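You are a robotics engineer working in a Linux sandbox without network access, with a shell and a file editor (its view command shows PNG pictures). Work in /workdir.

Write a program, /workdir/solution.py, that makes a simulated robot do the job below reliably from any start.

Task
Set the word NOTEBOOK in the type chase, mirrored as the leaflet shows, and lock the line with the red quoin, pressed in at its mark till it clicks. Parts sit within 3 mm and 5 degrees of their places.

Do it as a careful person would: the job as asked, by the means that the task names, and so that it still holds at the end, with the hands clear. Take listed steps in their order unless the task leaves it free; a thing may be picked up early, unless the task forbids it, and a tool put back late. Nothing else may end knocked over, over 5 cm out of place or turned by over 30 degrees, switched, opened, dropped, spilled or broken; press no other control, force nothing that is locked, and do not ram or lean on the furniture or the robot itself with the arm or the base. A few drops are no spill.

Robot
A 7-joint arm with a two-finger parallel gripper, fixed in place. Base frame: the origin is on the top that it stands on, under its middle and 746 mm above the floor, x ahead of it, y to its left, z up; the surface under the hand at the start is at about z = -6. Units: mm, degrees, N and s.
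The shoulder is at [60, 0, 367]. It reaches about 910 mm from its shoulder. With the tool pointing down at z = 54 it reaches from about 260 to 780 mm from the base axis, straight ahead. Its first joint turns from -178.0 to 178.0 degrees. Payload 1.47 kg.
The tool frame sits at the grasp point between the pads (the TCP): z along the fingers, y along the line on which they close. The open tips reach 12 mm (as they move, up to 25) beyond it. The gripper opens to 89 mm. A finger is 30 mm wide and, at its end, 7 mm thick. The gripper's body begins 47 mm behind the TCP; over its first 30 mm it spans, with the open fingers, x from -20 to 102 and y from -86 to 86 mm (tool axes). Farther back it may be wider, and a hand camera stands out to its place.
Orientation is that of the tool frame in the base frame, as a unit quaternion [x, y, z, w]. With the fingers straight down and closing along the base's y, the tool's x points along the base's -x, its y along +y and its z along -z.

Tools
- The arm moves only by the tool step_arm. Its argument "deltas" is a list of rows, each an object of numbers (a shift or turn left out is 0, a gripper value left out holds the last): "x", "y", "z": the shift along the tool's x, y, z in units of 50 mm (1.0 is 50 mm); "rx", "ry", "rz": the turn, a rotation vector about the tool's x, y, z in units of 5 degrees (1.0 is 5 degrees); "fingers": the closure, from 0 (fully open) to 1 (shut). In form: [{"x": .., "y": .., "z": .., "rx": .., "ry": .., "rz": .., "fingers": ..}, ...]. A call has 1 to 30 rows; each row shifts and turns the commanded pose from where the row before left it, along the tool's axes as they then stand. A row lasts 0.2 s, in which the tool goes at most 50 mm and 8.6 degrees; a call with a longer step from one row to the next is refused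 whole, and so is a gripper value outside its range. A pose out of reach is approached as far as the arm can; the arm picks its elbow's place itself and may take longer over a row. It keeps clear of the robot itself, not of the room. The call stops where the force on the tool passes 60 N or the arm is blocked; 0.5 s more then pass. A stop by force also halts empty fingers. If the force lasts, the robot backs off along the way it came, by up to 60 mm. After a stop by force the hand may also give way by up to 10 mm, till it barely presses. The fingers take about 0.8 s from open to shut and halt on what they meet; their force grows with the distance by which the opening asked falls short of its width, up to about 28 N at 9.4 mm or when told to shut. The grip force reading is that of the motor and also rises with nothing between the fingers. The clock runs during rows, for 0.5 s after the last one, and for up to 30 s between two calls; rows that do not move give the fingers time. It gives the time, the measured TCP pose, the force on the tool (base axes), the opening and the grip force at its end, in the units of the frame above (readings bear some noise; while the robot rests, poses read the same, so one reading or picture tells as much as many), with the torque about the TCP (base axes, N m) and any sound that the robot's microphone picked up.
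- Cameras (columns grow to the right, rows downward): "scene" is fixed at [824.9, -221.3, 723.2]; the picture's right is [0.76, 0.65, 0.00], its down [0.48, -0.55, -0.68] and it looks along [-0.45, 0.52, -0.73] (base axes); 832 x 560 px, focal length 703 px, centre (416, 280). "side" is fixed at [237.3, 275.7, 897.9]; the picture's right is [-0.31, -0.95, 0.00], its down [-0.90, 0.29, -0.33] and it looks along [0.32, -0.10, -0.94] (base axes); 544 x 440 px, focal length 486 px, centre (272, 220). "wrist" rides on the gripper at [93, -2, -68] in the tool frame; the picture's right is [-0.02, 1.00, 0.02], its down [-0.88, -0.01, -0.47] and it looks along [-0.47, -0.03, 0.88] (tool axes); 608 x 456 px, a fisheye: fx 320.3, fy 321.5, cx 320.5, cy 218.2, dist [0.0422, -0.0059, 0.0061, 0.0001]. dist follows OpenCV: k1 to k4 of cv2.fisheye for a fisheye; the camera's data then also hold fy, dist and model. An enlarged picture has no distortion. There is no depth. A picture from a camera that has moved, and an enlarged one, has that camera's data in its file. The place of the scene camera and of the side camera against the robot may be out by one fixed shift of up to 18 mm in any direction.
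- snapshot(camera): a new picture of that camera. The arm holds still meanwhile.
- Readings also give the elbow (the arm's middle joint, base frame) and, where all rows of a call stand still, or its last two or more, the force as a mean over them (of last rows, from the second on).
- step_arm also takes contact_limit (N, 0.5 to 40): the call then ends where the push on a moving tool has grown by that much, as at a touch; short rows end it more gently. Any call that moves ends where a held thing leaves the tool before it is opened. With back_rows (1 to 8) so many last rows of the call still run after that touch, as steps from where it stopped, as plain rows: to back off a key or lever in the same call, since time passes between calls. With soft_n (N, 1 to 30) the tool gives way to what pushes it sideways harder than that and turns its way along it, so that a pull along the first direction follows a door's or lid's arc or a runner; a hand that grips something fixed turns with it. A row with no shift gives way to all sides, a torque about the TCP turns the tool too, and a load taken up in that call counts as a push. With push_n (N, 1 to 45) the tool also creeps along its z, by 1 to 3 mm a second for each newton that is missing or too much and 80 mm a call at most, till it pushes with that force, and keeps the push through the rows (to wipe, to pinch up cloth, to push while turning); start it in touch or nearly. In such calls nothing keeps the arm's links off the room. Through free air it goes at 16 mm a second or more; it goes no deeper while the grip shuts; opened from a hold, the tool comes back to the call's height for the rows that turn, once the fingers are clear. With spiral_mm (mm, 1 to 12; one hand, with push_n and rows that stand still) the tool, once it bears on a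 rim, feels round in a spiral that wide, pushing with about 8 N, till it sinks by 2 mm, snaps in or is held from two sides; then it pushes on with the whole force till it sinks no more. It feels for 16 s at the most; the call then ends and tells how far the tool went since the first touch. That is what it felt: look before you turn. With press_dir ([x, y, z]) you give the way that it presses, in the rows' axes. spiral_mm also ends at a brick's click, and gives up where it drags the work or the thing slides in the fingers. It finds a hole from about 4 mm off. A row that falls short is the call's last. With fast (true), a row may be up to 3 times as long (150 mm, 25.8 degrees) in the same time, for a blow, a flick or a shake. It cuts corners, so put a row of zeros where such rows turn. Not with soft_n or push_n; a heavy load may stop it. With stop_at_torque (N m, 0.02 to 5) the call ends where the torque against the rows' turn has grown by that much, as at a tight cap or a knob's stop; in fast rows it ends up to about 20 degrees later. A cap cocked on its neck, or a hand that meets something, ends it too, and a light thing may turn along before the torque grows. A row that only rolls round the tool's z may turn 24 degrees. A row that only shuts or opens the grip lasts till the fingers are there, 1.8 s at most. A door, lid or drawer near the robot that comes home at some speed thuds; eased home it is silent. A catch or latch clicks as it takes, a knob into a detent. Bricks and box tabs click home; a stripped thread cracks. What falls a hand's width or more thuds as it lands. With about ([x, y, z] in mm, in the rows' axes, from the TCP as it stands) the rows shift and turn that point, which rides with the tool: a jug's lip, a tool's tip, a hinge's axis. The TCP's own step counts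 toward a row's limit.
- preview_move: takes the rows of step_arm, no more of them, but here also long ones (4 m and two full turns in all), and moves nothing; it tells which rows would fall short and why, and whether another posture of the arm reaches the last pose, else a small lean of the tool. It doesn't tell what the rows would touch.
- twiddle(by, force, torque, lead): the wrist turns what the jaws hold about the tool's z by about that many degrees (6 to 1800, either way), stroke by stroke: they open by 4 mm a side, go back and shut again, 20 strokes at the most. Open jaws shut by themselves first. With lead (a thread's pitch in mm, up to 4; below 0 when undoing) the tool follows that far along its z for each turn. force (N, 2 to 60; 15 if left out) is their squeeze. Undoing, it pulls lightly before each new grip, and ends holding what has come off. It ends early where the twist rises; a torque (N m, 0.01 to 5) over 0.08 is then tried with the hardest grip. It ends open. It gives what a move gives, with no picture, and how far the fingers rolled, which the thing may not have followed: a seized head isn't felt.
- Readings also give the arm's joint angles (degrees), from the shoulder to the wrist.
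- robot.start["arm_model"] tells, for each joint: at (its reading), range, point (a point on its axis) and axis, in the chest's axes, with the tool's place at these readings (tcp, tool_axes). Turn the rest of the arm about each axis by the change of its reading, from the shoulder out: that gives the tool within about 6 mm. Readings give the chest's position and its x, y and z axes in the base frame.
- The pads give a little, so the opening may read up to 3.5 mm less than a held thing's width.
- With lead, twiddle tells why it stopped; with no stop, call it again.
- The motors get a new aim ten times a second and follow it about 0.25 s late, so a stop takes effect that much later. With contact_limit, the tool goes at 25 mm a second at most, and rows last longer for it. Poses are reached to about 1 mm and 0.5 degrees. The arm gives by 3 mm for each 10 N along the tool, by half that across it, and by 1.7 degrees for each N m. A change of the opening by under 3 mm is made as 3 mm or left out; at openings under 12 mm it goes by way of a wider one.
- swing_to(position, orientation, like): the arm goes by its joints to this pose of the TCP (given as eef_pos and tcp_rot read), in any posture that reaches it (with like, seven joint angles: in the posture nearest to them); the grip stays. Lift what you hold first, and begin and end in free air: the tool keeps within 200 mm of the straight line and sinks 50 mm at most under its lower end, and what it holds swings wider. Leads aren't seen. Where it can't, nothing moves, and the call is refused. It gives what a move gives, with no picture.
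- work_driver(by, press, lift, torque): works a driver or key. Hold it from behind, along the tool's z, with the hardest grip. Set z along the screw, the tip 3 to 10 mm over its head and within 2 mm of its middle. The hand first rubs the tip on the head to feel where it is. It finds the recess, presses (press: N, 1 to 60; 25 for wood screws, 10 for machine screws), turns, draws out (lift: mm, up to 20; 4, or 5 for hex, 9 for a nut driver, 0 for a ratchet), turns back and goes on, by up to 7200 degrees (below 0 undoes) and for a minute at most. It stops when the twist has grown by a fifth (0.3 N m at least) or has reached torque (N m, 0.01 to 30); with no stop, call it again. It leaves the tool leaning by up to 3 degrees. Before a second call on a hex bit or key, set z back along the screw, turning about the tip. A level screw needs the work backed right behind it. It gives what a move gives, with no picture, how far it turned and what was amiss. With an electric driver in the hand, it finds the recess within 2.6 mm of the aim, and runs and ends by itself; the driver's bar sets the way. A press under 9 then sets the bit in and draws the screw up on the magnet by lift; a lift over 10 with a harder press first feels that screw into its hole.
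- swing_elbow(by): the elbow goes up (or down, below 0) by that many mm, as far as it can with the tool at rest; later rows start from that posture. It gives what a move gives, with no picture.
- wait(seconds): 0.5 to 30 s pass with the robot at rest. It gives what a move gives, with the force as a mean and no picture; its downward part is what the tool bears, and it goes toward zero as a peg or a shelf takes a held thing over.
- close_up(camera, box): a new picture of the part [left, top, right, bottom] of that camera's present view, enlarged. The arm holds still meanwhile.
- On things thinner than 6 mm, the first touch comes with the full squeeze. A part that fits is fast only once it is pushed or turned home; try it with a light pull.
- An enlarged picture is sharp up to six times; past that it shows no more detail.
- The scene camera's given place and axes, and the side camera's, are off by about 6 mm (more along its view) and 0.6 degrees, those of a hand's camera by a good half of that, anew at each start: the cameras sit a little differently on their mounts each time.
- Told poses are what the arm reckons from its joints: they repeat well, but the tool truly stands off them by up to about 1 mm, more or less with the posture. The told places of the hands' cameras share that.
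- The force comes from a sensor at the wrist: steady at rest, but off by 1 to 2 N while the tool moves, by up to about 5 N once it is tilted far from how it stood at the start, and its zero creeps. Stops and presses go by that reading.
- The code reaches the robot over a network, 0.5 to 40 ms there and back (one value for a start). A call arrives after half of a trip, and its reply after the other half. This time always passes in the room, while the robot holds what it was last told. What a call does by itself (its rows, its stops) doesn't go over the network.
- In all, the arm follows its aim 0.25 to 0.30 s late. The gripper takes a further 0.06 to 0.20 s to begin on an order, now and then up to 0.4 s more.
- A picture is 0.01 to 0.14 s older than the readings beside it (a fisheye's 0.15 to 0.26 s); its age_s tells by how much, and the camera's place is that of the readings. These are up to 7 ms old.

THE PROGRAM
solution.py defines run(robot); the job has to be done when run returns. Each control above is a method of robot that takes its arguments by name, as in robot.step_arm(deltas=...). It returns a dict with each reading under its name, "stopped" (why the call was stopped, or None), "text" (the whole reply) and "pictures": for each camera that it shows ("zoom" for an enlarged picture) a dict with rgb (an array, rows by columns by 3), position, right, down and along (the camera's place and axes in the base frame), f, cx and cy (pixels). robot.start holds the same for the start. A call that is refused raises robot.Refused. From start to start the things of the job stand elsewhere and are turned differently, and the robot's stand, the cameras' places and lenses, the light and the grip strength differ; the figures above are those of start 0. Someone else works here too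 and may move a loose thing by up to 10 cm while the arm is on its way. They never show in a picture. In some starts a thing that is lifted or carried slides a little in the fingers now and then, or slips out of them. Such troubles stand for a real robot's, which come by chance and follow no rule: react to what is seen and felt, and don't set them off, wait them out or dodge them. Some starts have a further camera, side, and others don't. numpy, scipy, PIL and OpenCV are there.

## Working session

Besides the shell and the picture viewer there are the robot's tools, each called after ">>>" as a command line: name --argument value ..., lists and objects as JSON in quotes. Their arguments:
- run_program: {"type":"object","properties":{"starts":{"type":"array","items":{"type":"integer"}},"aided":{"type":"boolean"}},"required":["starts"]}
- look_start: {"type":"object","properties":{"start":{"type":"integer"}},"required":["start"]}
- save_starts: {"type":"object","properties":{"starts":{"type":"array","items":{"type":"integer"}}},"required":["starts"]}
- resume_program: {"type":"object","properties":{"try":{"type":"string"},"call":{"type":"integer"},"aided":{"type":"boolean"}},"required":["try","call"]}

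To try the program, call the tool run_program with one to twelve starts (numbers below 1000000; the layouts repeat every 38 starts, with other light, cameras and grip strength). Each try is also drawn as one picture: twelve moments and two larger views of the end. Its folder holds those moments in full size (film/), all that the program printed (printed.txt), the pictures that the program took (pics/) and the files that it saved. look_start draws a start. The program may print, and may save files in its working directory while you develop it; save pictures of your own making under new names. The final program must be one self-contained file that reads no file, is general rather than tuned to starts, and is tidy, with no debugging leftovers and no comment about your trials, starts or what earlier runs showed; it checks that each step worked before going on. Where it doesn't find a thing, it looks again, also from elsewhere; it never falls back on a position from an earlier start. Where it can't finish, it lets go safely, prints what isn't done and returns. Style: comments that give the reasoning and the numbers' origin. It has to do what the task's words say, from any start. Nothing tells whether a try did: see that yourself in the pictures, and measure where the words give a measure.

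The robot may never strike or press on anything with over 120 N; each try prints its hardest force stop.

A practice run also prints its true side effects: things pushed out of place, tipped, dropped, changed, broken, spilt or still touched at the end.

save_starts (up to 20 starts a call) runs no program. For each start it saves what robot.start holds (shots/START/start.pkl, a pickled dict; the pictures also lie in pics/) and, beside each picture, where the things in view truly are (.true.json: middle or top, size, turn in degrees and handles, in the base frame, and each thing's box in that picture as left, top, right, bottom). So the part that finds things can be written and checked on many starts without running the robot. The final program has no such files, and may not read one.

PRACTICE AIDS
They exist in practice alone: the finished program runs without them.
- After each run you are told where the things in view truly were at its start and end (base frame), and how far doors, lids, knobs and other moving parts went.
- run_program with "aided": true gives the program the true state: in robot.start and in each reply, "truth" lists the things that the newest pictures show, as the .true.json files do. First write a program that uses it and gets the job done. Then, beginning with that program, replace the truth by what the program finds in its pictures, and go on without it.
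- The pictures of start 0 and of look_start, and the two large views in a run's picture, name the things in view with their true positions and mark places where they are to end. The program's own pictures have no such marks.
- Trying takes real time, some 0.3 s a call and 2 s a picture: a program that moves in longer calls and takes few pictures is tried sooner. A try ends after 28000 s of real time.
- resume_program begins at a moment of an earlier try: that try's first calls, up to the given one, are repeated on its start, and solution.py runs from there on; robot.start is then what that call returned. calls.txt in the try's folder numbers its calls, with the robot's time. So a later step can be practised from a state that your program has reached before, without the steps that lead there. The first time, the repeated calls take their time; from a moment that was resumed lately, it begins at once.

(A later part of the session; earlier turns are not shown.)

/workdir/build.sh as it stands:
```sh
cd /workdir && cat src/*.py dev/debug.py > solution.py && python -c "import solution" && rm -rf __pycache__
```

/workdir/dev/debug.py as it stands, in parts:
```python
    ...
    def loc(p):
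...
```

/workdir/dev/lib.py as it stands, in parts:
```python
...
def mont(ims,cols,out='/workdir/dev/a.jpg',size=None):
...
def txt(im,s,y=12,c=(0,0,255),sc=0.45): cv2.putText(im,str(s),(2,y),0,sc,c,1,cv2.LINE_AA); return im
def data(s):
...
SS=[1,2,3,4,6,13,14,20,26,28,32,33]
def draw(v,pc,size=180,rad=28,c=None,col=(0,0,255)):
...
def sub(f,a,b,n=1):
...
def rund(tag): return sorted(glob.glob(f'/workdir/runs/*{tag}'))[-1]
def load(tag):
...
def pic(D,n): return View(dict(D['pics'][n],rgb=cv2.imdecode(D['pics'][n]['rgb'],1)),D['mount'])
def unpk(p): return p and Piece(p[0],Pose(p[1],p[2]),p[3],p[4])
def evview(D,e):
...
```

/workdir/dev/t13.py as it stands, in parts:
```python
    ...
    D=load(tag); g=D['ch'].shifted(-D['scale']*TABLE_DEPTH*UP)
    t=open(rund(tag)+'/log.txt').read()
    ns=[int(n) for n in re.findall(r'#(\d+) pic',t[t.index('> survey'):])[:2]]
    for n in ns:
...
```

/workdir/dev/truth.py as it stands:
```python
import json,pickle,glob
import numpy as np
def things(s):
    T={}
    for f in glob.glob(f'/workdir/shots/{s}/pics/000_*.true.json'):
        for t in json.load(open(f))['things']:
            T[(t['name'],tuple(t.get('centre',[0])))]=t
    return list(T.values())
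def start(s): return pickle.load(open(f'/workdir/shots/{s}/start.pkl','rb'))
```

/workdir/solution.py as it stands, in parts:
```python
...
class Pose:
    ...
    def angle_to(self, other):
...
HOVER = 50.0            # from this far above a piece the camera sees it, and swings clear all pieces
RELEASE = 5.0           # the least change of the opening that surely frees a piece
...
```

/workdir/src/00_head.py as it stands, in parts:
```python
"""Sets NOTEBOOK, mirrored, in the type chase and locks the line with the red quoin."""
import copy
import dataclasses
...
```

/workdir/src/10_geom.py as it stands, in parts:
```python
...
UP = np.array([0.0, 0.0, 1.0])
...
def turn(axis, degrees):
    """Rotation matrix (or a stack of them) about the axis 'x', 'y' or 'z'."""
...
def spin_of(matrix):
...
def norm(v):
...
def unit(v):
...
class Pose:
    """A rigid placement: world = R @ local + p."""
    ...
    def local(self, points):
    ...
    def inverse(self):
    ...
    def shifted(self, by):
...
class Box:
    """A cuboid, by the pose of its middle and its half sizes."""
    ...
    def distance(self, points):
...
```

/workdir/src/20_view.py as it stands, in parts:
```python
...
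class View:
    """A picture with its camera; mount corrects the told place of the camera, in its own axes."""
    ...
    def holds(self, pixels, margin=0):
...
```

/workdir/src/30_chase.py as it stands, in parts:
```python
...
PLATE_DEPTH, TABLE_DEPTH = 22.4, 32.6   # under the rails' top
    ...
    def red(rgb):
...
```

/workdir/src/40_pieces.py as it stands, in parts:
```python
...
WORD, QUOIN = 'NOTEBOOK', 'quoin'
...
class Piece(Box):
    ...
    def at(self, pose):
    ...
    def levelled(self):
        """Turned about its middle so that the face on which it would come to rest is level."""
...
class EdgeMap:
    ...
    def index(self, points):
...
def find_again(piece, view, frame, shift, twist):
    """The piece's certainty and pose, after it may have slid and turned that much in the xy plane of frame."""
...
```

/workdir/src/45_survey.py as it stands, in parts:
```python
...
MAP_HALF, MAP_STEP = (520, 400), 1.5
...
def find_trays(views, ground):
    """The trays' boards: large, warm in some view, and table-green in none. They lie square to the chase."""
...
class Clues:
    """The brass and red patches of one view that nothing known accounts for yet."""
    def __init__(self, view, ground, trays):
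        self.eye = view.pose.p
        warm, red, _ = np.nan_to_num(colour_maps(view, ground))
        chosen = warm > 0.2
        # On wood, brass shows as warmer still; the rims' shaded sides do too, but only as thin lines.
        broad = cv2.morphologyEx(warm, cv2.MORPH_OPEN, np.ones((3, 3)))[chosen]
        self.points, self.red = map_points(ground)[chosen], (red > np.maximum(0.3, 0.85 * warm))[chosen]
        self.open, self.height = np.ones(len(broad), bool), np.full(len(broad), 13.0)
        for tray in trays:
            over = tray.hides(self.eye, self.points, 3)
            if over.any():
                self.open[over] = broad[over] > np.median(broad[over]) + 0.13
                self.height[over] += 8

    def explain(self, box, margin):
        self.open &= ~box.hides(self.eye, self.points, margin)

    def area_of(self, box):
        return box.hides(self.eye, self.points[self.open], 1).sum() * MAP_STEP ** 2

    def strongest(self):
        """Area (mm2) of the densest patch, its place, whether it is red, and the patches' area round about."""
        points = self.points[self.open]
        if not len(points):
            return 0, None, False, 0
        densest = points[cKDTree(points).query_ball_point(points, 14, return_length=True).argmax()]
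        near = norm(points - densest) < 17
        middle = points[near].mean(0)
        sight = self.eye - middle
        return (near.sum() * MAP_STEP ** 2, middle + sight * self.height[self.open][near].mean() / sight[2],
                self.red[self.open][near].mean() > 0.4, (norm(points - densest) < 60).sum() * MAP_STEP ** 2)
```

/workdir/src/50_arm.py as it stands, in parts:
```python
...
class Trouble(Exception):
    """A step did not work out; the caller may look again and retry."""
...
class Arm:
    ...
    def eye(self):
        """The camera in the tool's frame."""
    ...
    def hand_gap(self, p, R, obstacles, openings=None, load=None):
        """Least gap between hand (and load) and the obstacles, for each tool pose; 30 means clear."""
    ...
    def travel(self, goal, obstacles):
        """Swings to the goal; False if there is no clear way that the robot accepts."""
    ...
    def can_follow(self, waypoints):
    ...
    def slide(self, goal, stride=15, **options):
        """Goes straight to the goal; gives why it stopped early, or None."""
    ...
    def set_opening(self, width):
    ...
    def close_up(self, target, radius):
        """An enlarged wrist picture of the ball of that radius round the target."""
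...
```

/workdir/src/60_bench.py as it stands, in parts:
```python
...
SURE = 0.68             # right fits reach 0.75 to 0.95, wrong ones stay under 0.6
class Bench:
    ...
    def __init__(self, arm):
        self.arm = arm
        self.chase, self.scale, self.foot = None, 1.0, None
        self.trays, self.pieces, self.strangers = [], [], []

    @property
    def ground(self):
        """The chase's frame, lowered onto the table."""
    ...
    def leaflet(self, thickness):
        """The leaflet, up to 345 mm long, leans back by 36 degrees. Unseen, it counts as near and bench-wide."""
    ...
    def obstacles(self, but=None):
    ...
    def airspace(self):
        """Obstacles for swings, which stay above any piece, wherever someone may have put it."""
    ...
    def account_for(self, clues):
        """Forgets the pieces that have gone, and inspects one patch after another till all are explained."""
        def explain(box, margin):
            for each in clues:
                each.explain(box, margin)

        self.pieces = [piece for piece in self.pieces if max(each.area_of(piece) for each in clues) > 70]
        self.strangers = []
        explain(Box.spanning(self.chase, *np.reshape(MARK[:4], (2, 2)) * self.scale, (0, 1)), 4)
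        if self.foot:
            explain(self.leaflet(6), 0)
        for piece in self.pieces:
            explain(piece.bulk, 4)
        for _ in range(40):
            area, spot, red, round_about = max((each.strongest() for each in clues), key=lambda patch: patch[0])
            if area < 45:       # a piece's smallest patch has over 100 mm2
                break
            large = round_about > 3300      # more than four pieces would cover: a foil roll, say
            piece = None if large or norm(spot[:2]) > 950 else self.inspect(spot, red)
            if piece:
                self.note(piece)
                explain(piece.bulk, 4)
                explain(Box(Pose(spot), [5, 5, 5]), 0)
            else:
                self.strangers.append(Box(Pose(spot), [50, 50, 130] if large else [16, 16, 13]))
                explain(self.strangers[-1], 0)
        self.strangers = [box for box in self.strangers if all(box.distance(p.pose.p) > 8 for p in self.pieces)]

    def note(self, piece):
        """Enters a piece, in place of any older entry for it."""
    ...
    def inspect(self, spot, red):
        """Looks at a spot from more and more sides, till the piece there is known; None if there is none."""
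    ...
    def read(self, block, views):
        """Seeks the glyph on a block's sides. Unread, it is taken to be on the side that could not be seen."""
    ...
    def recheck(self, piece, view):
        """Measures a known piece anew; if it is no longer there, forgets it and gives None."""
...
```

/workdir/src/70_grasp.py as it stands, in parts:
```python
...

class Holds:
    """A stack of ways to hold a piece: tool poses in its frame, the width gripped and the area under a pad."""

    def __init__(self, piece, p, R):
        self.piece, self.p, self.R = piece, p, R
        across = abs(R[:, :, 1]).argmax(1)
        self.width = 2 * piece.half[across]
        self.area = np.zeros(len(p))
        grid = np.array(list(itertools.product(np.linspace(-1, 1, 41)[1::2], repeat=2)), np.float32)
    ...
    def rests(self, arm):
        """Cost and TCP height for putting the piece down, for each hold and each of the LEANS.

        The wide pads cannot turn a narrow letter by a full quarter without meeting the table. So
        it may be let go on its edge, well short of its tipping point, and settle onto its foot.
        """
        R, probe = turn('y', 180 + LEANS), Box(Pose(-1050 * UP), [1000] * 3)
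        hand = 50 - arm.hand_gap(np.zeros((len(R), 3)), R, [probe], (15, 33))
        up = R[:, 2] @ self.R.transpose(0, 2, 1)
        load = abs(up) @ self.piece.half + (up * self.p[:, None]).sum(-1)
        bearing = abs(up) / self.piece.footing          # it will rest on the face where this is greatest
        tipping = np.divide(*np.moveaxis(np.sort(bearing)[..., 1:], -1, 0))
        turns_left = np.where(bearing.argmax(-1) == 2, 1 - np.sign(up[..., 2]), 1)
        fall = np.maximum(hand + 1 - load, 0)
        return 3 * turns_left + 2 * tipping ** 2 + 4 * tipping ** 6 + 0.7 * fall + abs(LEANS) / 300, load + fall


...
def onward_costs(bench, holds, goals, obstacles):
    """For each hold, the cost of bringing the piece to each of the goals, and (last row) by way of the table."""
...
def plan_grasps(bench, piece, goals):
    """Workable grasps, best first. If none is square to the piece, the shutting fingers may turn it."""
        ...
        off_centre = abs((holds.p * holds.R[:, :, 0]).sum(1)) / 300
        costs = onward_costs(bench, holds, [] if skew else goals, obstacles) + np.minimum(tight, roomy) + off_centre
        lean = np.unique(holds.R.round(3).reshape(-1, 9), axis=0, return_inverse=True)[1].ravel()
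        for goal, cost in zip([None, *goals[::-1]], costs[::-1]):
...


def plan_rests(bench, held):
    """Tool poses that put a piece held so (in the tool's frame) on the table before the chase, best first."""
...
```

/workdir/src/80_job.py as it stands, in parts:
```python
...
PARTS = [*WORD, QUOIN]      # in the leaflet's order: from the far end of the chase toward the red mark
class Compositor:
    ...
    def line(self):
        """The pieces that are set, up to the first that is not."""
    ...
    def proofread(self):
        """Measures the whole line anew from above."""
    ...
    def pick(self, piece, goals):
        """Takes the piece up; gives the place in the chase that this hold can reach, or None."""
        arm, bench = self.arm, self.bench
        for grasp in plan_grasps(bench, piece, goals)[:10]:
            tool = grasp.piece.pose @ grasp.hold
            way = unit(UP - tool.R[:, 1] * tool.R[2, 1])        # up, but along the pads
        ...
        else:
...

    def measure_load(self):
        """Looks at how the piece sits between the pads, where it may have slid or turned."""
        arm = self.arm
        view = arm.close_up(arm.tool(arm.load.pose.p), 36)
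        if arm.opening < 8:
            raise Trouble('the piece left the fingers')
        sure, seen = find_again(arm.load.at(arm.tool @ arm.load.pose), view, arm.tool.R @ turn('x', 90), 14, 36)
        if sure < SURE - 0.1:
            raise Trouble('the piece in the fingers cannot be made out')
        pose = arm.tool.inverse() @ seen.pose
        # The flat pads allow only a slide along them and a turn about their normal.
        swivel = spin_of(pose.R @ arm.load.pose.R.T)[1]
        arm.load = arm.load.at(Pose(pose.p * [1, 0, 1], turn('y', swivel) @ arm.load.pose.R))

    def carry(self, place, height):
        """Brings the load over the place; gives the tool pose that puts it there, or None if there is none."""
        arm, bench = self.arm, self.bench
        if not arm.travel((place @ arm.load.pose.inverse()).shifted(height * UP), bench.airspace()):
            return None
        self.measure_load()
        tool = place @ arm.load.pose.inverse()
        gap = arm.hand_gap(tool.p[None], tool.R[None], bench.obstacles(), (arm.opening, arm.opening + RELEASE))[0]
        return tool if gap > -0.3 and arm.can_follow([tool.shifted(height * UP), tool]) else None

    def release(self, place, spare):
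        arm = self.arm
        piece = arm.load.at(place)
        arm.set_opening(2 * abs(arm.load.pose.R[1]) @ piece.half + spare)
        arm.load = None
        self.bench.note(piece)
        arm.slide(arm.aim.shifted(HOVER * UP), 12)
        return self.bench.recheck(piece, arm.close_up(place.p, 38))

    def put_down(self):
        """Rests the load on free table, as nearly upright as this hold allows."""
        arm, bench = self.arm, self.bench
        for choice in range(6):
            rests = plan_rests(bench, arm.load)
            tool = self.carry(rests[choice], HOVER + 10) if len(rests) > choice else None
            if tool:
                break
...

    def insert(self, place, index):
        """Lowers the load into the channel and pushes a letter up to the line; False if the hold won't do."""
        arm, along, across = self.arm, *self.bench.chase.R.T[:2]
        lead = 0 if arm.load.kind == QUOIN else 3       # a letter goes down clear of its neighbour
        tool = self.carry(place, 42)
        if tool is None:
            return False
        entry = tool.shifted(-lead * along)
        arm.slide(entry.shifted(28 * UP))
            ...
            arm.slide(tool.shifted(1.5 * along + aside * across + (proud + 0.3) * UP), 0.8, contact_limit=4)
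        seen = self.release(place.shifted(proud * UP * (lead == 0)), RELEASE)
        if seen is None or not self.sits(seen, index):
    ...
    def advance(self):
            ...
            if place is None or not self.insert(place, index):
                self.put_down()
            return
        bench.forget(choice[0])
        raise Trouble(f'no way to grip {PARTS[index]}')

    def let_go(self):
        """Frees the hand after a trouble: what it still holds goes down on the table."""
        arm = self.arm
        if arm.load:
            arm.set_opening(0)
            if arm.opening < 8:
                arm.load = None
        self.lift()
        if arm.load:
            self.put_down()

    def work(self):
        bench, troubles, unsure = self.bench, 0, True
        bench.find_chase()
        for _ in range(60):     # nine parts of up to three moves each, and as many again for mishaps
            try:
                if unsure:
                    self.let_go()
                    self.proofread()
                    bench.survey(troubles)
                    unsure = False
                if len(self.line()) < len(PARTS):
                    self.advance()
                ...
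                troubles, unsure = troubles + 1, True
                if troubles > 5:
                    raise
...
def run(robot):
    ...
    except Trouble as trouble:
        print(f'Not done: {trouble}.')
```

```bash
cd /workdir/dev && cat > p2.py <<'E'
from lib import *
sub('70','''class Holds:''','''def strain(R):
    """Cost of leaning the hand, which brings its body and camera near the table."""
    return 1.5 * (1 + R[:, 2, 2]) ** 2


class Holds:''')
sub('70','0.7 * fall + abs(LEANS) / 300, load','0.7 * fall + strain(R), load')
sub('70','''        costs = onward_costs(bench, holds, [] if skew else goals, obstacles) + np.minimum(tight, roomy) + off_centre
''','''        costs = (np.minimum(tight, roomy) + off_centre + strain(turned.pose.R @ holds.R)
                 + onward_costs(bench, holds, [] if skew else goals, obstacles))
''')
s=open('../src/80_job.py').read()
a=s.index('    def measure_load'); b=s.index('    def insert')
s=s[:a]+'''    def measure_load(self):
        """Looks at how the piece sits between the pads; True if it has slid or turned there."""
        arm, before = self.arm, self.arm.load.pose
        view = arm.close_up(arm.tool(before.p), 36)
        if arm.opening < 8:
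            raise Trouble('the piece left the fingers')
        sure, seen = find_again(arm.load.at(arm.tool @ before), view, arm.tool.R @ turn('x', 90), 14, 45)
        if sure < SURE - 0.1:
            raise Trouble('the piece in the fingers cannot be made out')
        pose = arm.tool.inverse() @ seen.pose
        # The flat pads allow only a slide along them and a turn about their normal.
        swivel = spin_of(pose.R @ before.R.T)[1]
        arm.load = arm.load.at(Pose(pose.p * [1, 0, 1], turn('y', swivel) @ before.R))
        return abs(swivel) > 4 or norm(arm.load.pose.p - before.p) > 1.5

    def release(self, piece, spare):
        """Lets go of the load, which should then rest as piece does; gives it as it is seen, or None."""
        arm = self.arm
        arm.set_opening(2 * abs(arm.load.pose.R[1]) @ piece.half + spare)
        arm.load = None
        self.bench.note(piece)
        arm.slide(arm.aim.shifted(HOVER * UP), 12)
        return self.bench.recheck(piece, arm.close_up(piece.pose.p, 38))

    def put_down(self, look=True):
        """Rests the load on free table, as nearly upright as this hold allows."""
        arm, bench = self.arm, self.bench
        for _ in range(4):
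            for tool in plan_rests(bench, arm.load)[:60:3]:
                if arm.travel(tool.shifted((HOVER + 10) * UP), bench.airspace()) and arm.can_follow([tool]):
                    break
            else:
                raise Trouble('no place to put the piece down')
            if not (look and self.measure_load()):
                break
        piece = arm.load.at(tool @ arm.load.pose).levelled()
        piece.pose.p[2] = bench.ground.p[2] + abs(piece.pose.R[2]) @ piece.half
        arm.slide(tool.shifted(40 * UP))
        if arm.slide(tool.shifted(3 * UP), 5, contact_limit=6) and arm.tool.p[2] > tool.p[2] + 8:
            bench.strangers.append(Box(Pose(piece.pose.p), [20, 20, 15]))
            raise Trouble('something is in the way on the table')
        arm.slide(tool.shifted(-4 * UP), 1, contact_limit=3)
        seen = self.release(piece, 11)
        if seen is None or piece.kind is None:
            seen = bench.inspect(piece.pose.p, piece.kind == QUOIN)
            if seen is None:
                raise Trouble('the piece is not where it was put down')
            bench.note(seen)

'''+s[b:]
s=s.replace('''        arm, along, across = self.arm, *self.bench.chase.R.T[:2]
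''','''        arm, bench = self.arm, self.bench
        along, across, _ = bench.chase.R.T
''').replace('''        tool = self.carry(place, 42)
        if tool is None:
            return False
''','''        if not arm.travel((place @ arm.load.pose.inverse()).shifted(42 * UP), bench.airspace()):
            return False
        self.measure_load()
        tool = place @ arm.load.pose.inverse()
        gap = arm.hand_gap(tool.p[None], tool.R[None], bench.obstacles(), (arm.opening, arm.opening + RELEASE))[0]
        if gap < -0.3 or not arm.can_follow([tool.shifted(28 * UP), tool]):
            return False
''').replace("seen = self.release(place.shifted(proud * UP * (lead == 0)), RELEASE)","seen = self.release(arm.load.at(place if lead else place.shifted(proud * UP)), RELEASE)")
s=s.replace('''                self.put_down()
            return
''','''                self.put_down()
            elif index == len(WORD) - 1:
                self.proofread()        # once the quoin is in, no letter can be mended
            return
''').replace('''        if arm.load:
            self.put_down()

    def work''','''        if arm.load:
            try:
                self.measure_load()
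            except Trouble:
                self.put_down(look=False)
            else:
                self.put_down()

    def retire(self):
        """Leaves the hand empty and clear of the work."""
        arm = self.arm
        with contextlib.suppress(Trouble):
            self.let_go()
        if arm.load:        # with no better place for it, it goes straight down till it touches
            arm.slide(arm.aim.shifted((self.bench.ground.p - arm.aim.p) * UP), 3, contact_limit=3)
            arm.set_opening(arm.opening + 8)
        arm.slide(arm.aim.shifted(40 * UP))

    def work''').replace('''        print(f'Not done: {trouble}.')''','''        left = PARTS[len(compositor.line()):] + ['pressing the quoin home'] * (not compositor.locked)
        print(f'Gave up: {trouble}. Not done: {", ".join(left) or "the last check"}.')
    compositor.retire()
''').replace('troubles > 5','troubles > 12')
open('../src/80_job.py','w').write(s)
sub('00','import copy','import contextlib\nimport copy')

# ---- bulky things
sub('45','''        for tray in trays:
            over''','''        on_table = np.ones(len(broad), bool)
        for tray in trays:
            over''')
sub('45','''                self.height[over] += 8
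''','''                self.height[over] += 8
                on_table &= ~over
        # A patch as large as five pieces is something else, a foil roll say. It stands where it is nearest to the eye.
        mask = np.zeros(chosen.shape, np.uint8)
        mask[chosen] = on_table
        patches = cv2.connectedComponents(mask)[1][chosen]
        self.bulky = []
        for label in np.flatnonzero(np.bincount(patches)[1:] * MAP_STEP ** 2 > 3000) + 1:
            points = self.points[patches == label]
            foot = points[norm(points - self.eye).argmin()]
            self.bulky.append(Box(Pose(foot + 25 * unit((foot - self.eye) * [1, 1, 0])), [45, 45, 260]))
            self.open[patches == label] = False
''')
sub('45','''"""Area (mm2) of the densest patch, its place, whether it is red, and the patches' area round about."""''','''"""Area (mm2) of the densest patch, its place, and whether it is red."""''')
sub('45','return 0, None, False, 0','return 0, None, False')
sub('45','''        return (near.sum() * MAP_STEP ** 2, middle + sight * self.height[self.open][near].mean() / sight[2],
                self.red[self.open][near].mean() > 0.4, (norm(points - densest) < 60).sum() * MAP_STEP ** 2)
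''','''        spot = middle + sight * self.height[self.open][near].mean() / sight[2]
        return near.sum() * MAP_STEP ** 2, spot, self.red[self.open][near].mean() > 0.4
''')
sub('60','''        self.strangers = []
        explain(Box''','''        self.strangers = [box for each in clues for box in each.bulky if self.leaflet(200).distance(box.pose.p) > 0]
        for box in self.strangers:
            explain(box, 0)
        explain(Box''')
sub('60','area, spot, red, round_about =','area, spot, red =')
sub('60','''            large = round_about > 3300      # more than four pieces would cover: a foil roll, say
            piece = None if large or norm(spot[:2]) > 950 else self.inspect(spot, red)
''','''            piece = self.inspect(spot, red) if norm(spot[:2]) < 950 else None       # the arm reaches no farther
''')
sub('60','[50, 50, 130] if large else [16, 16, 13]','[16, 16, 13]')
E
python3 p2.py; cat > t16.py <<'E'
from lib import *
cal=pickle.load(open('cal.pkl','rb'))
for s in SS:
    D=data(s); g=Pose(*cal[s][0]).shifted(-cal[s][1]*TABLE_DEPTH*UP)
    V=[View(p,cal[s][2]) for t,p in D['views'] if t=='survey']; T=find_trays(V,g)
    print(s,[(i,g.local(b.pose.p).round()[:2]) for i,v in enumerate(V) for b in Clues(v,g,T).bulky])
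for s in (1,6,13,14,20,28):
    tag=f'012_start{s}';D=load(tag); g=D['ch'].shifted(-D['scale']*TABLE_DEPTH*UP); t=open(rund(tag)+'/log.txt').read(); t=t[t.index('> survey'):]
    V=[pic(D,int(n)) for n in re.findall(r'#(\d+) pic',t[:t.index('> inspect')])]; T=find_trays(V,g)
    print(s,len(V),[(i,g.local(b.pose.p).round()[:2]) for i,v in enumerate(V) for b in Clues(v,g,T).bulky])
E
python3 t16.py
```

```text
1 []
2 []
3 []
4 []
6 []
13 []
14 []
20 []
26 []
28 []
32 []
33 []
1 8 [(0, array([452., 272.]))]
6 8 []
13 8 [(0, array([400., 328.]))]
14 8 [(0, array([375., 295.]))]
20 8 [(0, array([393., 320.]))]
28 8 [(0, array([402., 248.]))]
```

```bash
cd /workdir/dev && python3 -c "
from lib import *
sub('60','if not self.trays or not self.foot:','if len(self.trays) < 2 or not self.foot:')
s=open('debug.py').read()
s=s.replace('m0(s); b=s.arm.load.pose;','r=m0(s); b=s.arm.load.pose;').replace(\"round(a.angle_to(b),1))\n\",\"round(a.angle_to(b),1)); return r\n\").replace(\"'REFUSED',e)\",\"'REFUSED',e,k.get('like') and (np.round(k['like']),loc(k['position'])))\")
open('debug.py','w').write(s)
" && cd .. && sh build.sh && grep -n "def ml" -A1 solution.py; python3 -m pyflakes solution.py 2>&1 | head
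```

```text
1836:    def ml(s):
1837-        a=s.arm.load.pose; r=m0(s); b=s.arm.load.pose; L('= load',b.p,'shift',b.p-a.p,'turn',round(a.angle_to(b),1)); return r
python3.13: No module named pyflakes
```

>>> run_program --starts '[1,14,28,32,21]'

```text
start 1: the program ran to its end; ended at 1253 s after 918 calls; force stops 0; side effects: none; picture: runs/014_start1/film.png
truly, at the start (base frame, mm): letter n type middle [628.0, 222.0, 5.0], turned -147.0 degrees; letter o type middle [657.0, 76.0, 15.0], turned -5.0 degrees; letter t type middle [809.0, 161.0, 5.0], turned -77.0 degrees; letter e type middle [182.0, 94.0, 15.0], turned -7.0 degrees; letter b type middle [252.0, 216.0, 5.0], turned 5.0 degrees; letter o type middle [722.0, 163.0, 5.0], turned -56.0 degrees; letter o type middle [562.0, 27.0, 10.0], turned -69.0 degrees; letter k type middle [203.0, 24.0, 4.0], turned 170.0 degrees; locking quoin middle [424.0, 177.0, 2.0], turned -175.0 degrees; leaflet middle [401.0, 348.0, 116.0], turned 2.0 degrees; letter a type middle [190.0, 157.0, 15.0], turned -7.0 degrees; letter d type middle [285.0, 146.0, 15.0], turned -7.0 degrees; letter l type middle [278.0, 83.0, 15.0], turned -7.0 degrees
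truly, at the end (base frame, mm): letter n type middle [511.0, 57.0, 27.0], turned 173.0 degrees; letter o type middle [430.0, 66.0, 27.0], turned -7.0 degrees; letter t type middle [477.0, 61.0, 27.0], turned -7.0 degrees; letter e type middle [462.0, 63.0, 27.0], turned -7.0 degrees; letter b type middle [448.0, 64.0, 27.0], turned -7.0 degrees; letter o type middle [412.0, 69.0, 27.0], turned -7.0 degrees; letter o type middle [494.0, 59.0, 27.0], turned -7.0 degrees; letter k type middle [203.0, 24.0, 4.0], turned 168.0 degrees; locking quoin middle [424.0, 177.0, 2.0], turned -175.0 degrees; stamping foil roll middle [926.0, 284.0, 53.0], turned 41.0 degrees; letter p type middle [657.0, 38.0, 15.0], turned -7.0 degrees; stamping foil roll middle [1017.0, 337.0, 53.0], turned 50.0 degrees; leaflet middle [401.0, 348.0, 116.0], turned 2.0 degrees
Looking again: the fingers did not shut squarely on the piece.
Looking again: no way to grip K.
Looking again: no way to grip K.
Looking again: the fingers did not shut squarely on the piece.
Looking again: no way to grip K.
Looking again: no way to grip K.
Looking again: no way to grip K.
Looking again: no way to grip K.
Looking again: no way to grip K.
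Looking again: no way to grip K.
Looking again: no way to grip K.
Looking again: no way to grip K.
Gave up: no way to grip K. Not done: K, quoin, pressing the quoin home.

start 14: the program ran to its end; ended at 764 s after 630 calls; force stops 0; side effects: type l1 tipped; type l1 was pushed out of place; picture: runs/014_start14/film.png
truly, at the start (base frame, mm): letter n type middle [392.0, -483.0, 2.0], turned -81.0 degrees; letter o type middle [476.0, -539.0, 5.0], turned -31.0 degrees; letter t type middle [285.0, -662.0, 4.0], turned 122.0 degrees; letter e type middle [283.0, -118.0, 15.0], turned -83.0 degrees; letter b type middle [419.0, -140.0, 2.0], turned 95.0 degrees; letter o type middle [501.0, -664.0, 5.0], turned -110.0 degrees; letter o type middle [309.0, -520.0, 15.0], turned -101.0 degrees; letter k type middle [320.0, -161.0, 15.0], turned -86.0 degrees; locking quoin middle [428.0, -368.0, 2.0], turned -80.0 degrees; letter p type middle [338.0, -593.0, 17.0], turned -83.0 degrees; letter l type middle [294.0, -213.0, 15.0], turned -83.0 degrees; letter d type middle [358.0, -206.0, 16.0], turned -83.0 degrees
truly, at the end (base frame, mm): letter n type middle [323.0, -443.0, 26.0], turned 97.0 degrees; letter o type middle [314.0, -366.0, 26.0], turned -83.0 degrees; letter t type middle [319.0, -410.0, 26.0], turned -83.0 degrees; letter e type middle [317.0, -396.0, 26.0], turned -83.0 degrees; letter b type middle [316.0, -382.0, 26.0], turned -83.0 degrees; letter o type middle [312.0, -349.0, 26.0], turned -83.0 degrees; letter o type middle [321.0, -426.0, 26.0], turned -83.0 degrees; letter k type middle [310.0, -331.0, 26.0], turned -83.0 degrees; locking quoin middle [308.0, -314.0, 32.0], turned -83.0 degrees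; letter l type middle [293.0, -208.0, 14.0], turned -83.0 degrees; letter d type middle [358.0, -206.0, 16.0], turned -83.0 degrees; letter a type middle [347.0, -110.0, 16.0], turned -83.0 degrees; leaflet middle [592.0, -366.0, 124.0], turned -80.0 degrees; letter p type middle [338.0, -593.0, 17.0], turned -83.0 degrees
Looking again: a swing ended early: the held thing left the tool; the commanded pose is now the measured one.
Looking again: a swing ended early: the held thing left the tool; the commanded pose is now the measured one.
NOTEBOOK is set and the quoin has clicked home.

start 28: the program ran to its end; ended at 1845 s after 1577 calls; force stops 0; side effects: none; picture: runs/014_start28/film.png
truly, at the start (base frame, mm): letter n type middle [530.0, 307.0, 11.0], turned -179.0 degrees; letter o type middle [620.0, 331.0, 19.0], turned 1.0 degrees; letter t type middle [668.0, 268.0, 19.0], turned 1.0 degrees; letter e type middle [180.0, 351.0, 19.0], turned 94.0 degrees; letter b type middle [142.0, 261.0, 19.0], turned -1.0 degrees; letter o type middle [668.0, 332.0, 19.0], turned 1.0 degrees; letter o type middle [457.0, 188.0, 7.0], turned 92.0 degrees; letter k type middle [275.0, 157.0, 9.0], turned -43.0 degrees; locking quoin middle [257.0, 423.0, 5.0], turned -163.0 degrees; letter l type middle [238.0, 262.0, 20.0], turned 1.0 degrees; letter d type middle [238.0, 326.0, 18.0], turned 1.0 degrees; letter a type middle [142.0, 325.0, 19.0], turned 1.0 degrees; leaflet middle [384.0, 552.0, 124.0], turned -2.0 degrees
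truly, at the end (base frame, mm): letter n type middle [475.0, 267.0, 32.0], turned -179.0 degrees; letter o type middle [457.0, 267.0, 32.0], turned 1.0 degrees; letter t type middle [403.0, 98.0, 5.0], turned 150.0 degrees; letter e type middle [180.0, 351.0, 19.0], turned 94.0 degrees; letter b type middle [142.0, 261.0, 19.0], turned -1.0 degrees; letter o type middle [668.0, 332.0, 19.0], turned 1.0 degrees; letter o type middle [527.0, 79.0, 9.0], turned 90.0 degrees; letter k type middle [275.0, 157.0, 9.0], turned -43.0 degrees; locking quoin middle [257.0, 423.0, 5.0], turned -163.0 degrees; letter l type middle [238.0, 262.0, 20.0], turned 1.0 degrees; letter d type middle [238.0, 326.0, 18.0], turned 1.0 degrees; letter p type middle [620.0, 267.0, 19.0], turned 1.0 degrees; letter a type middle [142.0, 325.0, 19.0], turned 1.0 degrees
Looking again: the piece is not where it was put down.
Looking again: the fingers did not shut squarely on the piece.
Looking again: the fingers did not shut squarely on the piece.
Looking again: T was not found.
Looking again: T was not found.
Looking again: the piece is not where it was put down.
Looking again: the piece is not where it was put down.
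Looking again: the fingers did not shut squarely on the piece.
Looking again: T was not found.
Looking again: the fingers did not shut squarely on the piece.
Looking again: T was not found.
Looking again: T was not found.
Gave up: the piece is not where it was put down. Not done: T, E, B, O, O, K, quoin, pressing the quoin home.

start 32: the program ran to its end; ended at 787 s after 651 calls; force stops 0; side effects: none; picture: runs/014_start32/film.png
truly, at the start (base frame, mm): letter n type middle [508.0, 396.0, 10.0], turned 20.0 degrees; letter o type middle [669.0, 356.0, 20.0], turned 2.0 degrees; letter t type middle [742.0, 322.0, 20.0], turned -130.0 degrees; letter e type middle [194.0, 272.0, 20.0], turned 2.0 degrees; letter b type middle [258.0, 400.0, 10.0], turned -142.0 degrees; letter o type middle [770.0, 413.0, 10.0], turned -2.0 degrees; letter o type middle [576.0, 259.0, 13.0], turned -94.0 degrees; letter k type middle [258.0, 209.0, 7.0], turned 25.0 degrees; locking quoin middle [435.0, 380.0, 6.0], turned 23.0 degrees; letter l type middle [290.0, 276.0, 20.0], turned 2.0 degrees; letter p type middle [672.0, 292.0, 20.0], turned 2.0 degrees; letter d type middle [287.0, 340.0, 19.0], turned 2.0 degrees
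truly, at the end (base frame, mm): letter n type middle [522.0, 287.0, 31.0], turned 2.0 degrees; letter o type middle [444.0, 284.0, 31.0], turned -178.0 degrees; letter t type middle [489.0, 286.0, 31.0], turned 2.0 degrees; letter e type middle [475.0, 285.0, 31.0], turned 2.0 degrees; letter b type middle [461.0, 285.0, 31.0], turned 2.0 degrees; letter o type middle [426.0, 283.0, 31.0], turned 2.0 degrees; letter o type middle [505.0, 287.0, 31.0], turned -178.0 degrees; letter k type middle [408.0, 282.0, 31.0], turned 2.0 degrees; locking quoin middle [391.0, 282.0, 37.0], turned -178.0 degrees; letter l type middle [290.0, 276.0, 20.0], turned 2.0 degrees; letter d type middle [287.0, 340.0, 19.0], turned 2.0 degrees; letter a type middle [192.0, 336.0, 20.0], turned 2.0 degrees; letter p type middle [672.0, 292.0, 20.0], turned 2.0 degrees; leaflet middle [535.0, 571.0, 135.0], turned 5.0 degrees
Looking again: a swing ended early: the held thing left the tool; the commanded pose is now the measured one.
Looking again: the piece left the fingers.
Looking again: O does not go down into the channel.
NOTEBOOK is set and the quoin has clicked home.

start 21: the program ran to its end; ended at 582 s after 456 calls; force stops 0; side effects: none; picture: runs/014_start21/film.png
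truly, at the start (base frame, mm): letter n type middle [503.0, 212.0, -2.0], turned 148.0 degrees; letter o type middle [610.0, 188.0, 12.0], turned 1.0 degrees; letter t type middle [664.0, 148.0, 12.0], turned 91.0 degrees; letter e type middle [194.0, 147.0, 12.0], turned -12.0 degrees; letter b type middle [317.0, 186.0, 2.0], turned -115.0 degrees; letter o type middle [750.0, 191.0, 2.0], turned 59.0 degrees; letter o type middle [492.0, 19.0, 2.0], turned 133.0 degrees; letter k type middle [185.0, 83.0, 12.0], turned 93.0 degrees; locking quoin middle [367.0, 238.0, -2.0], turned -25.0 degrees; leaflet middle [383.0, 395.0, 127.0], turned 3.0 degrees; letter d type middle [228.0, 183.0, 12.0], turned 1.0 degrees; letter l type middle [229.0, 119.0, 12.0], turned 1.0 degrees; letter a type middle [132.0, 182.0, 11.0], turned 1.0 degrees; letter p type middle [611.0, 125.0, 12.0], turned 1.0 degrees
truly, at the end (base frame, mm): letter n type middle [462.0, 124.0, 23.0], turned 1.0 degrees; letter o type middle [382.0, 123.0, 23.0], turned 1.0 degrees; letter t type middle [428.0, 124.0, 23.0], turned 1.0 degrees; letter e type middle [414.0, 124.0, 23.0], turned 1.0 degrees; letter b type middle [399.0, 123.0, 23.0], turned 1.0 degrees; letter o type middle [364.0, 123.0, 23.0], turned 1.0 degrees; letter o type middle [445.0, 124.0, 23.0], turned -179.0 degrees; letter k type middle [346.0, 123.0, 23.0], turned 1.0 degrees; locking quoin middle [329.0, 122.0, 29.0], turned -179.0 degrees; letter d type middle [228.0, 183.0, 12.0], turned 1.0 degrees; letter l type middle [229.0, 119.0, 12.0], turned 1.0 degrees; leaflet middle [383.0, 395.0, 127.0], turned 3.0 degrees; letter a type middle [132.0, 182.0, 11.0], turned 1.0 degrees; letter p type middle [611.0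, 125.0, 12.0], turned 1.0 degrees
Looking again: N is not where it was.
NOTEBOOK is set and the quoin has clicked home.
```

```bash
cd /workdir/dev && python3 sm.py 014; grep -A28 -m1 "> pick K" ../runs/014_start1/log.txt | cut -c1-230
```

```text
014_start1 real 1178 cpu 203 Fmax 4 minfit [0.81, 0.84] slips ['2.9/4.3', '3.5/5.7', '1.7/0.1'] | N> O_28. O> T. T> E> E> B> O> O> K_90.65s12 K_90.50 N_90.50 K_90.65s12 K_90.50 K_90.50 K_90.50 K_90.50 N_90.50 K_90.50 N_90.50 K_90.50 K_90.50 [] REF 10
014_start14 real 729 cpu 70 Fmax 41 minfit [0.78, 0.81] slips ['4.4/19.9', '2.1/3.8', '2.0/1.8'] | N_90.45 N> O> T_90. T> E> E_90. E> B_90. B_90. B> O> O.30 O> K> q_90>50 q> [('38}', 'snap')] REF 12
014_start21 real 547 cpu 54 Fmax 10 minfit [0.21, 0.75] slips [] | N_90. N_90. N> O> T> E> B> O> O> K. K> q_90. q> [('10}', 'snap')] REF 0
014_start28 real 1652 cpu 162 Fmax 6 minfit [0.13, 0.13] slips ['0.4/36.8', '1.6/39.9', '0.8/2.5', '1.0/3.0', '1.3/40.3', '1.0/3.8', '4.9/6.2', '1.3/23.4', '1.1/35.9', '1.1/3.0', '1.3/41.0', '2.1/22.8', '0.9/16.8', '1.9/0.7', '2.0/39.7', '1.5/2.5', '1.2/41.0', '1.2/23.3', '1.7/40.2', '2.0/39.9'] | N_55. N> O_90.30 O> T> N_90.55 N_90.50 N_90. T> T_90.35 T> N_90.35 T> T> T_90.35 T> N_90. T> N_90. T> T_90.35 T> N_90.50 T_90. T> T> N_90.50 N_90. T> [] REF 1
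014_start32 real 762 cpu 69 Fmax 10 minfit [0.77, 0.81] slips ['5.7/17.9', '2.2/5.1', '1.8/4.5', '2.9/3.2', '2.2/2.3', '2.2/4.3', '1.2/4.2', '1.5/7.4', '3.1/2.8', '1.7/0.0'] | N> O_54.34 O> T> T> E> E_90.45 E> B> O> O.40 O.40 O> O> K_90.35 K> q_90>50 [('10}', 'snap')] REF 3
> pick K at [-234.5  -68.1  -21.9] yaw 176.5 tilt 90
= plan 8 cost 2.94 table piece in tool [-8.  -0.  23.1] area [188.5] open 33.2 lean 65 skew 12 cpu 2.0
  #359 swing t469 [-135.   -29.    83.7] F[-0.3  0.2  0.5] o25.6 g0.1    [ 20.   2.  -2. 157. -15.  41.  90.]
  #360 swing t471 [-231.6  -58.    50.6] F[ 0.3 -0.6  0.5] o25.6 g0.0    [ 82.  14. -41. 164. -13.  42. 164.]
  #362 step_ t472 [-231.6  -58.    50.4] F[ 0.3 -0.5  0.6] o33.6 g0.1    
  #363 wait t473 [-231.6  -58.    50.4] F[ 0.2 -0.5  0.6] o33.6 g0.0    
  #364 pic
= again 364 1.0 K at [-234.4  -67.6  -22. ] yaw 176.4 tilt 90 d [ 0.1  0.5 -0.1]
  #365 step_ t474 [-230.8  -57.1   38.5] F[ 0.2 -0.3  0.7] o33.6 g0.0    
  #366 step_ t476 [-231.3  -56.2    0.5] F[ 0.2 -0.5  0.7] o33.6 g0.1 {'contact_limit': 6}   
  #367 step_ t477 [-231.4  -56.3    0.5] F[-0.1 -0.5  0.7] o21.8 g28.1    
  #368 step_ t478 [-231.4  -56.3    0.5] F[ 0.1 -0.6  0.7] o32.6 g0.0    
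! TROUBLE in pick Trouble('the fingers did not shut squarely on the piece')
> let_go
  #369 step_ t480 [-231.2  -56.9   59. ] F[ 0.3 -0.5  0.7] o32.6 g0.0    
> proofread
  #370 swing t482 [ 22.   38.4 152.9] F[-0.1  0.3  0.1] o32.6 g0.0    [ 14.   6.  -1. 137.   7.  39. 116.]
  #371 wait t483 [ 21.6  38.4 152.6] F[-0.1  0.4  0.2] o32.6 g0.0    
  #372 pic
= again 372 0.89 N at [68.3  0.2 -0.2] yaw 0.6 tilt 0 d [ 0.7  0.4 -0. ]
= again 372 0.95 O at [50.6  0.2 -0.4] yaw -180.0 tilt 0 d [ 1.   0.1 -0.1]
= again 372 0.89 T at [33.6  0.3 -0.1] yaw 0.2 tilt 0 d [0.9 0.4 0. ]
= again 372 0.87 E at [19.   0.7 -0.2] yaw 0.4 tilt 0 d [ 0.6  0.5 -0.1]
= again 372 0.9 B at [ 4.   0.2 -0.3] yaw 0.1 tilt 0 d [ 0.9  0.3 -0.1]
= again 372 0.89 O at [-13.7   0.1  -0.4] yaw 178.6 tilt 0 d [ 0.6  0.4 -0.2]
= again 372 0.96 O at [-32.4   0.3  -0.3] yaw -179.6 tilt 0 d [ 0.4  0.3 -0.1]
> survey 1
  #373 swing t485 [181.9 173.6 296.6] F[ 0.6 -0.   0.2] o32.6 g0.1    [ 23.  27.   0.  84. -10.  65.  63.]
  #374 wait t486 [182.  173.5 296.6] F[ 0.4 -0.2  0.3] o32.6 g0.0    
```

```bash
cd /workdir/dev && grep -v "^  #" ../runs/014_start28/log.txt | grep -A48 -m1 "> pick T" | cut -c1-150
```

```text
> pick T at [262.8  -2.1 -12.5] yaw -0.2 tilt 0
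= plan 73 cost 0.85 direct piece in tool [10.   0.  27.6] area [86.9] open 32.6 lean 0 skew 0 cpu 1.9
= again 227 0.95 T at [263.2  -1.7 -12.5] yaw -0.0 tilt 0 d [ 0.4  0.3 -0. ]
> insert [34.1  0.  -0.3] 2
= again 234 0.91 T at [33.9  0.1 41.5] yaw -0.1 tilt 37 d [-0.4 -0.1 -0.2]
= load [ 9.6  0.  27.9] shift [-0.4  0.   0.2] turn 36.8
> put_down
= again 239 0.88 T at [  -7.1 -166.1   37.8] yaw -30.7 tilt 1 d [ 0.1 -0.1 -0.4]
= load [ 9.9 -0.  28.1] shift [ 0.3 -0.   0.3] turn 0.3
= again 246 0.19 T at [   1.6 -171.8  -22.6] yaw -41.2 tilt 0 d [ 8.4 -5.9 -0.2]
> inspect [  -6.9 -165.9  -22.4] False
= fit 0 2 0.0 None
= fit 0 3 0.0 None
= fit 5 3 0.6 L at [  -3.1 -169.3  -24.5] yaw 3.8 tilt 92
= fit 5 4 0.62 L at [  -2.6 -169.9  -23.8] yaw 35.7 tilt 91
= fit 5 5 0.66 T at [  -3.1 -169.   -25.2] yaw 114.3 tilt 90
= fit 5 6 0.67 T at [  -3.1 -169.2  -25.1] yaw -166.1 tilt 90
= fit 1 6 0.67 None at [  -2.6 -169.5  -25.3] yaw -63.2 tilt 89
< inspect None
! TROUBLE in put_down Trouble('the piece is not where it was put down')
> let_go
> proofread
= again 267 0.95 N at [70.1 -0.5 -0.3] yaw -0.2 tilt 0 d [-0.  -0.5 -0.2]
= again 267 0.95 O at [51.8 -0.5 -0.3] yaw 180.0 tilt 0 d [ 0.2 -0.4 -0.1]
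> survey 1
> inspect [  -2.1 -168.5  -20.4] False
= fit 0 2 0.0 None
= fit 0 3 0.0 None
= fit 5 3 0.65 T at [  -3.  -169.6  -24.1] yaw -138.9 tilt 90
= fit 5 4 0.58 L at [  -2.8 -169.8  -24.3] yaw 47.4 tilt 91
= fit 5 5 0.58 T at [  -2.5 -169.5  -24.9] yaw -62.9 tilt 89
= fit 5 6 0.6 T at [  -2.7 -169.5  -25.1] yaw -48.6 tilt 89
= fit 1 6 0.7 None at [  -2.7 -169.4  -25.3] yaw -56.0 tilt 89
< inspect None at [  -2.8 -169.3  -25.2] yaw -117.3 tilt 90
< survey (['quoin', 'L', 'K', 'A', 'E', 'O', 'B', 'D', 'P', 'O', 'N', 'O', None], [(array([399.3, 250.8, -33.4]), array([ 45.,  45., 260.])), (array([
> pick None at [  -2.8 -169.3  -25.2] yaw -117.3 tilt 90
= plan 39 cost 2.95 table piece in tool [-9.   0.  24.6] area [113.4] open 32.6 lean 55 skew 0 cpu 0.5
= again 318 0.8 None at [  -2.6 -168.4  -25.2] yaw 117.1 tilt 90 d [ 0.2  0.9 -0. ]
! TROUBLE in pick Trouble('the fingers did not shut squarely on the piece')
> let_go
> proofread
= again 327 0.96 N at [69.7 -0.6 -0.4] yaw -0.0 tilt 1 d [-0.3 -0.1 -0.2]
= again 327 0.96 O at [51.6 -0.6 -0.3] yaw 179.9 tilt 1 d [-0.3 -0.1 -0.1]
> survey 2
> inspect [393.8 233.1 -20.4] False
= fit 0 2 0.0 None
= fit 0 3 0.0 None
< inspect None
> inspect [  -2.5 -167.4  -20.4] False
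```

```bash
cd /workdir/dev && cat > ev2.py <<'E'
from lib import *
D=load(sys.argv[1]); ims=[]
for n in map(int,sys.argv[2:]):
    es=[e for e in D['ev'] if e[0]==n]
    for e in es[:1]:
        v=evview(D,e); a,b=unpk(e[1]),unpk(e[2]); ims+= [txt(draw(v,None,260,26,a.pose.p),n),txt(draw(v,a,260,26),'before'),txt(draw(v,b,260,26,a.pose.p),round(e[3],2))]
mont(ims,6 if len(ims)>3 else 3)
E
python3 ev2.py 014_start28 227 234 239 246
```

```text
(no output)
```

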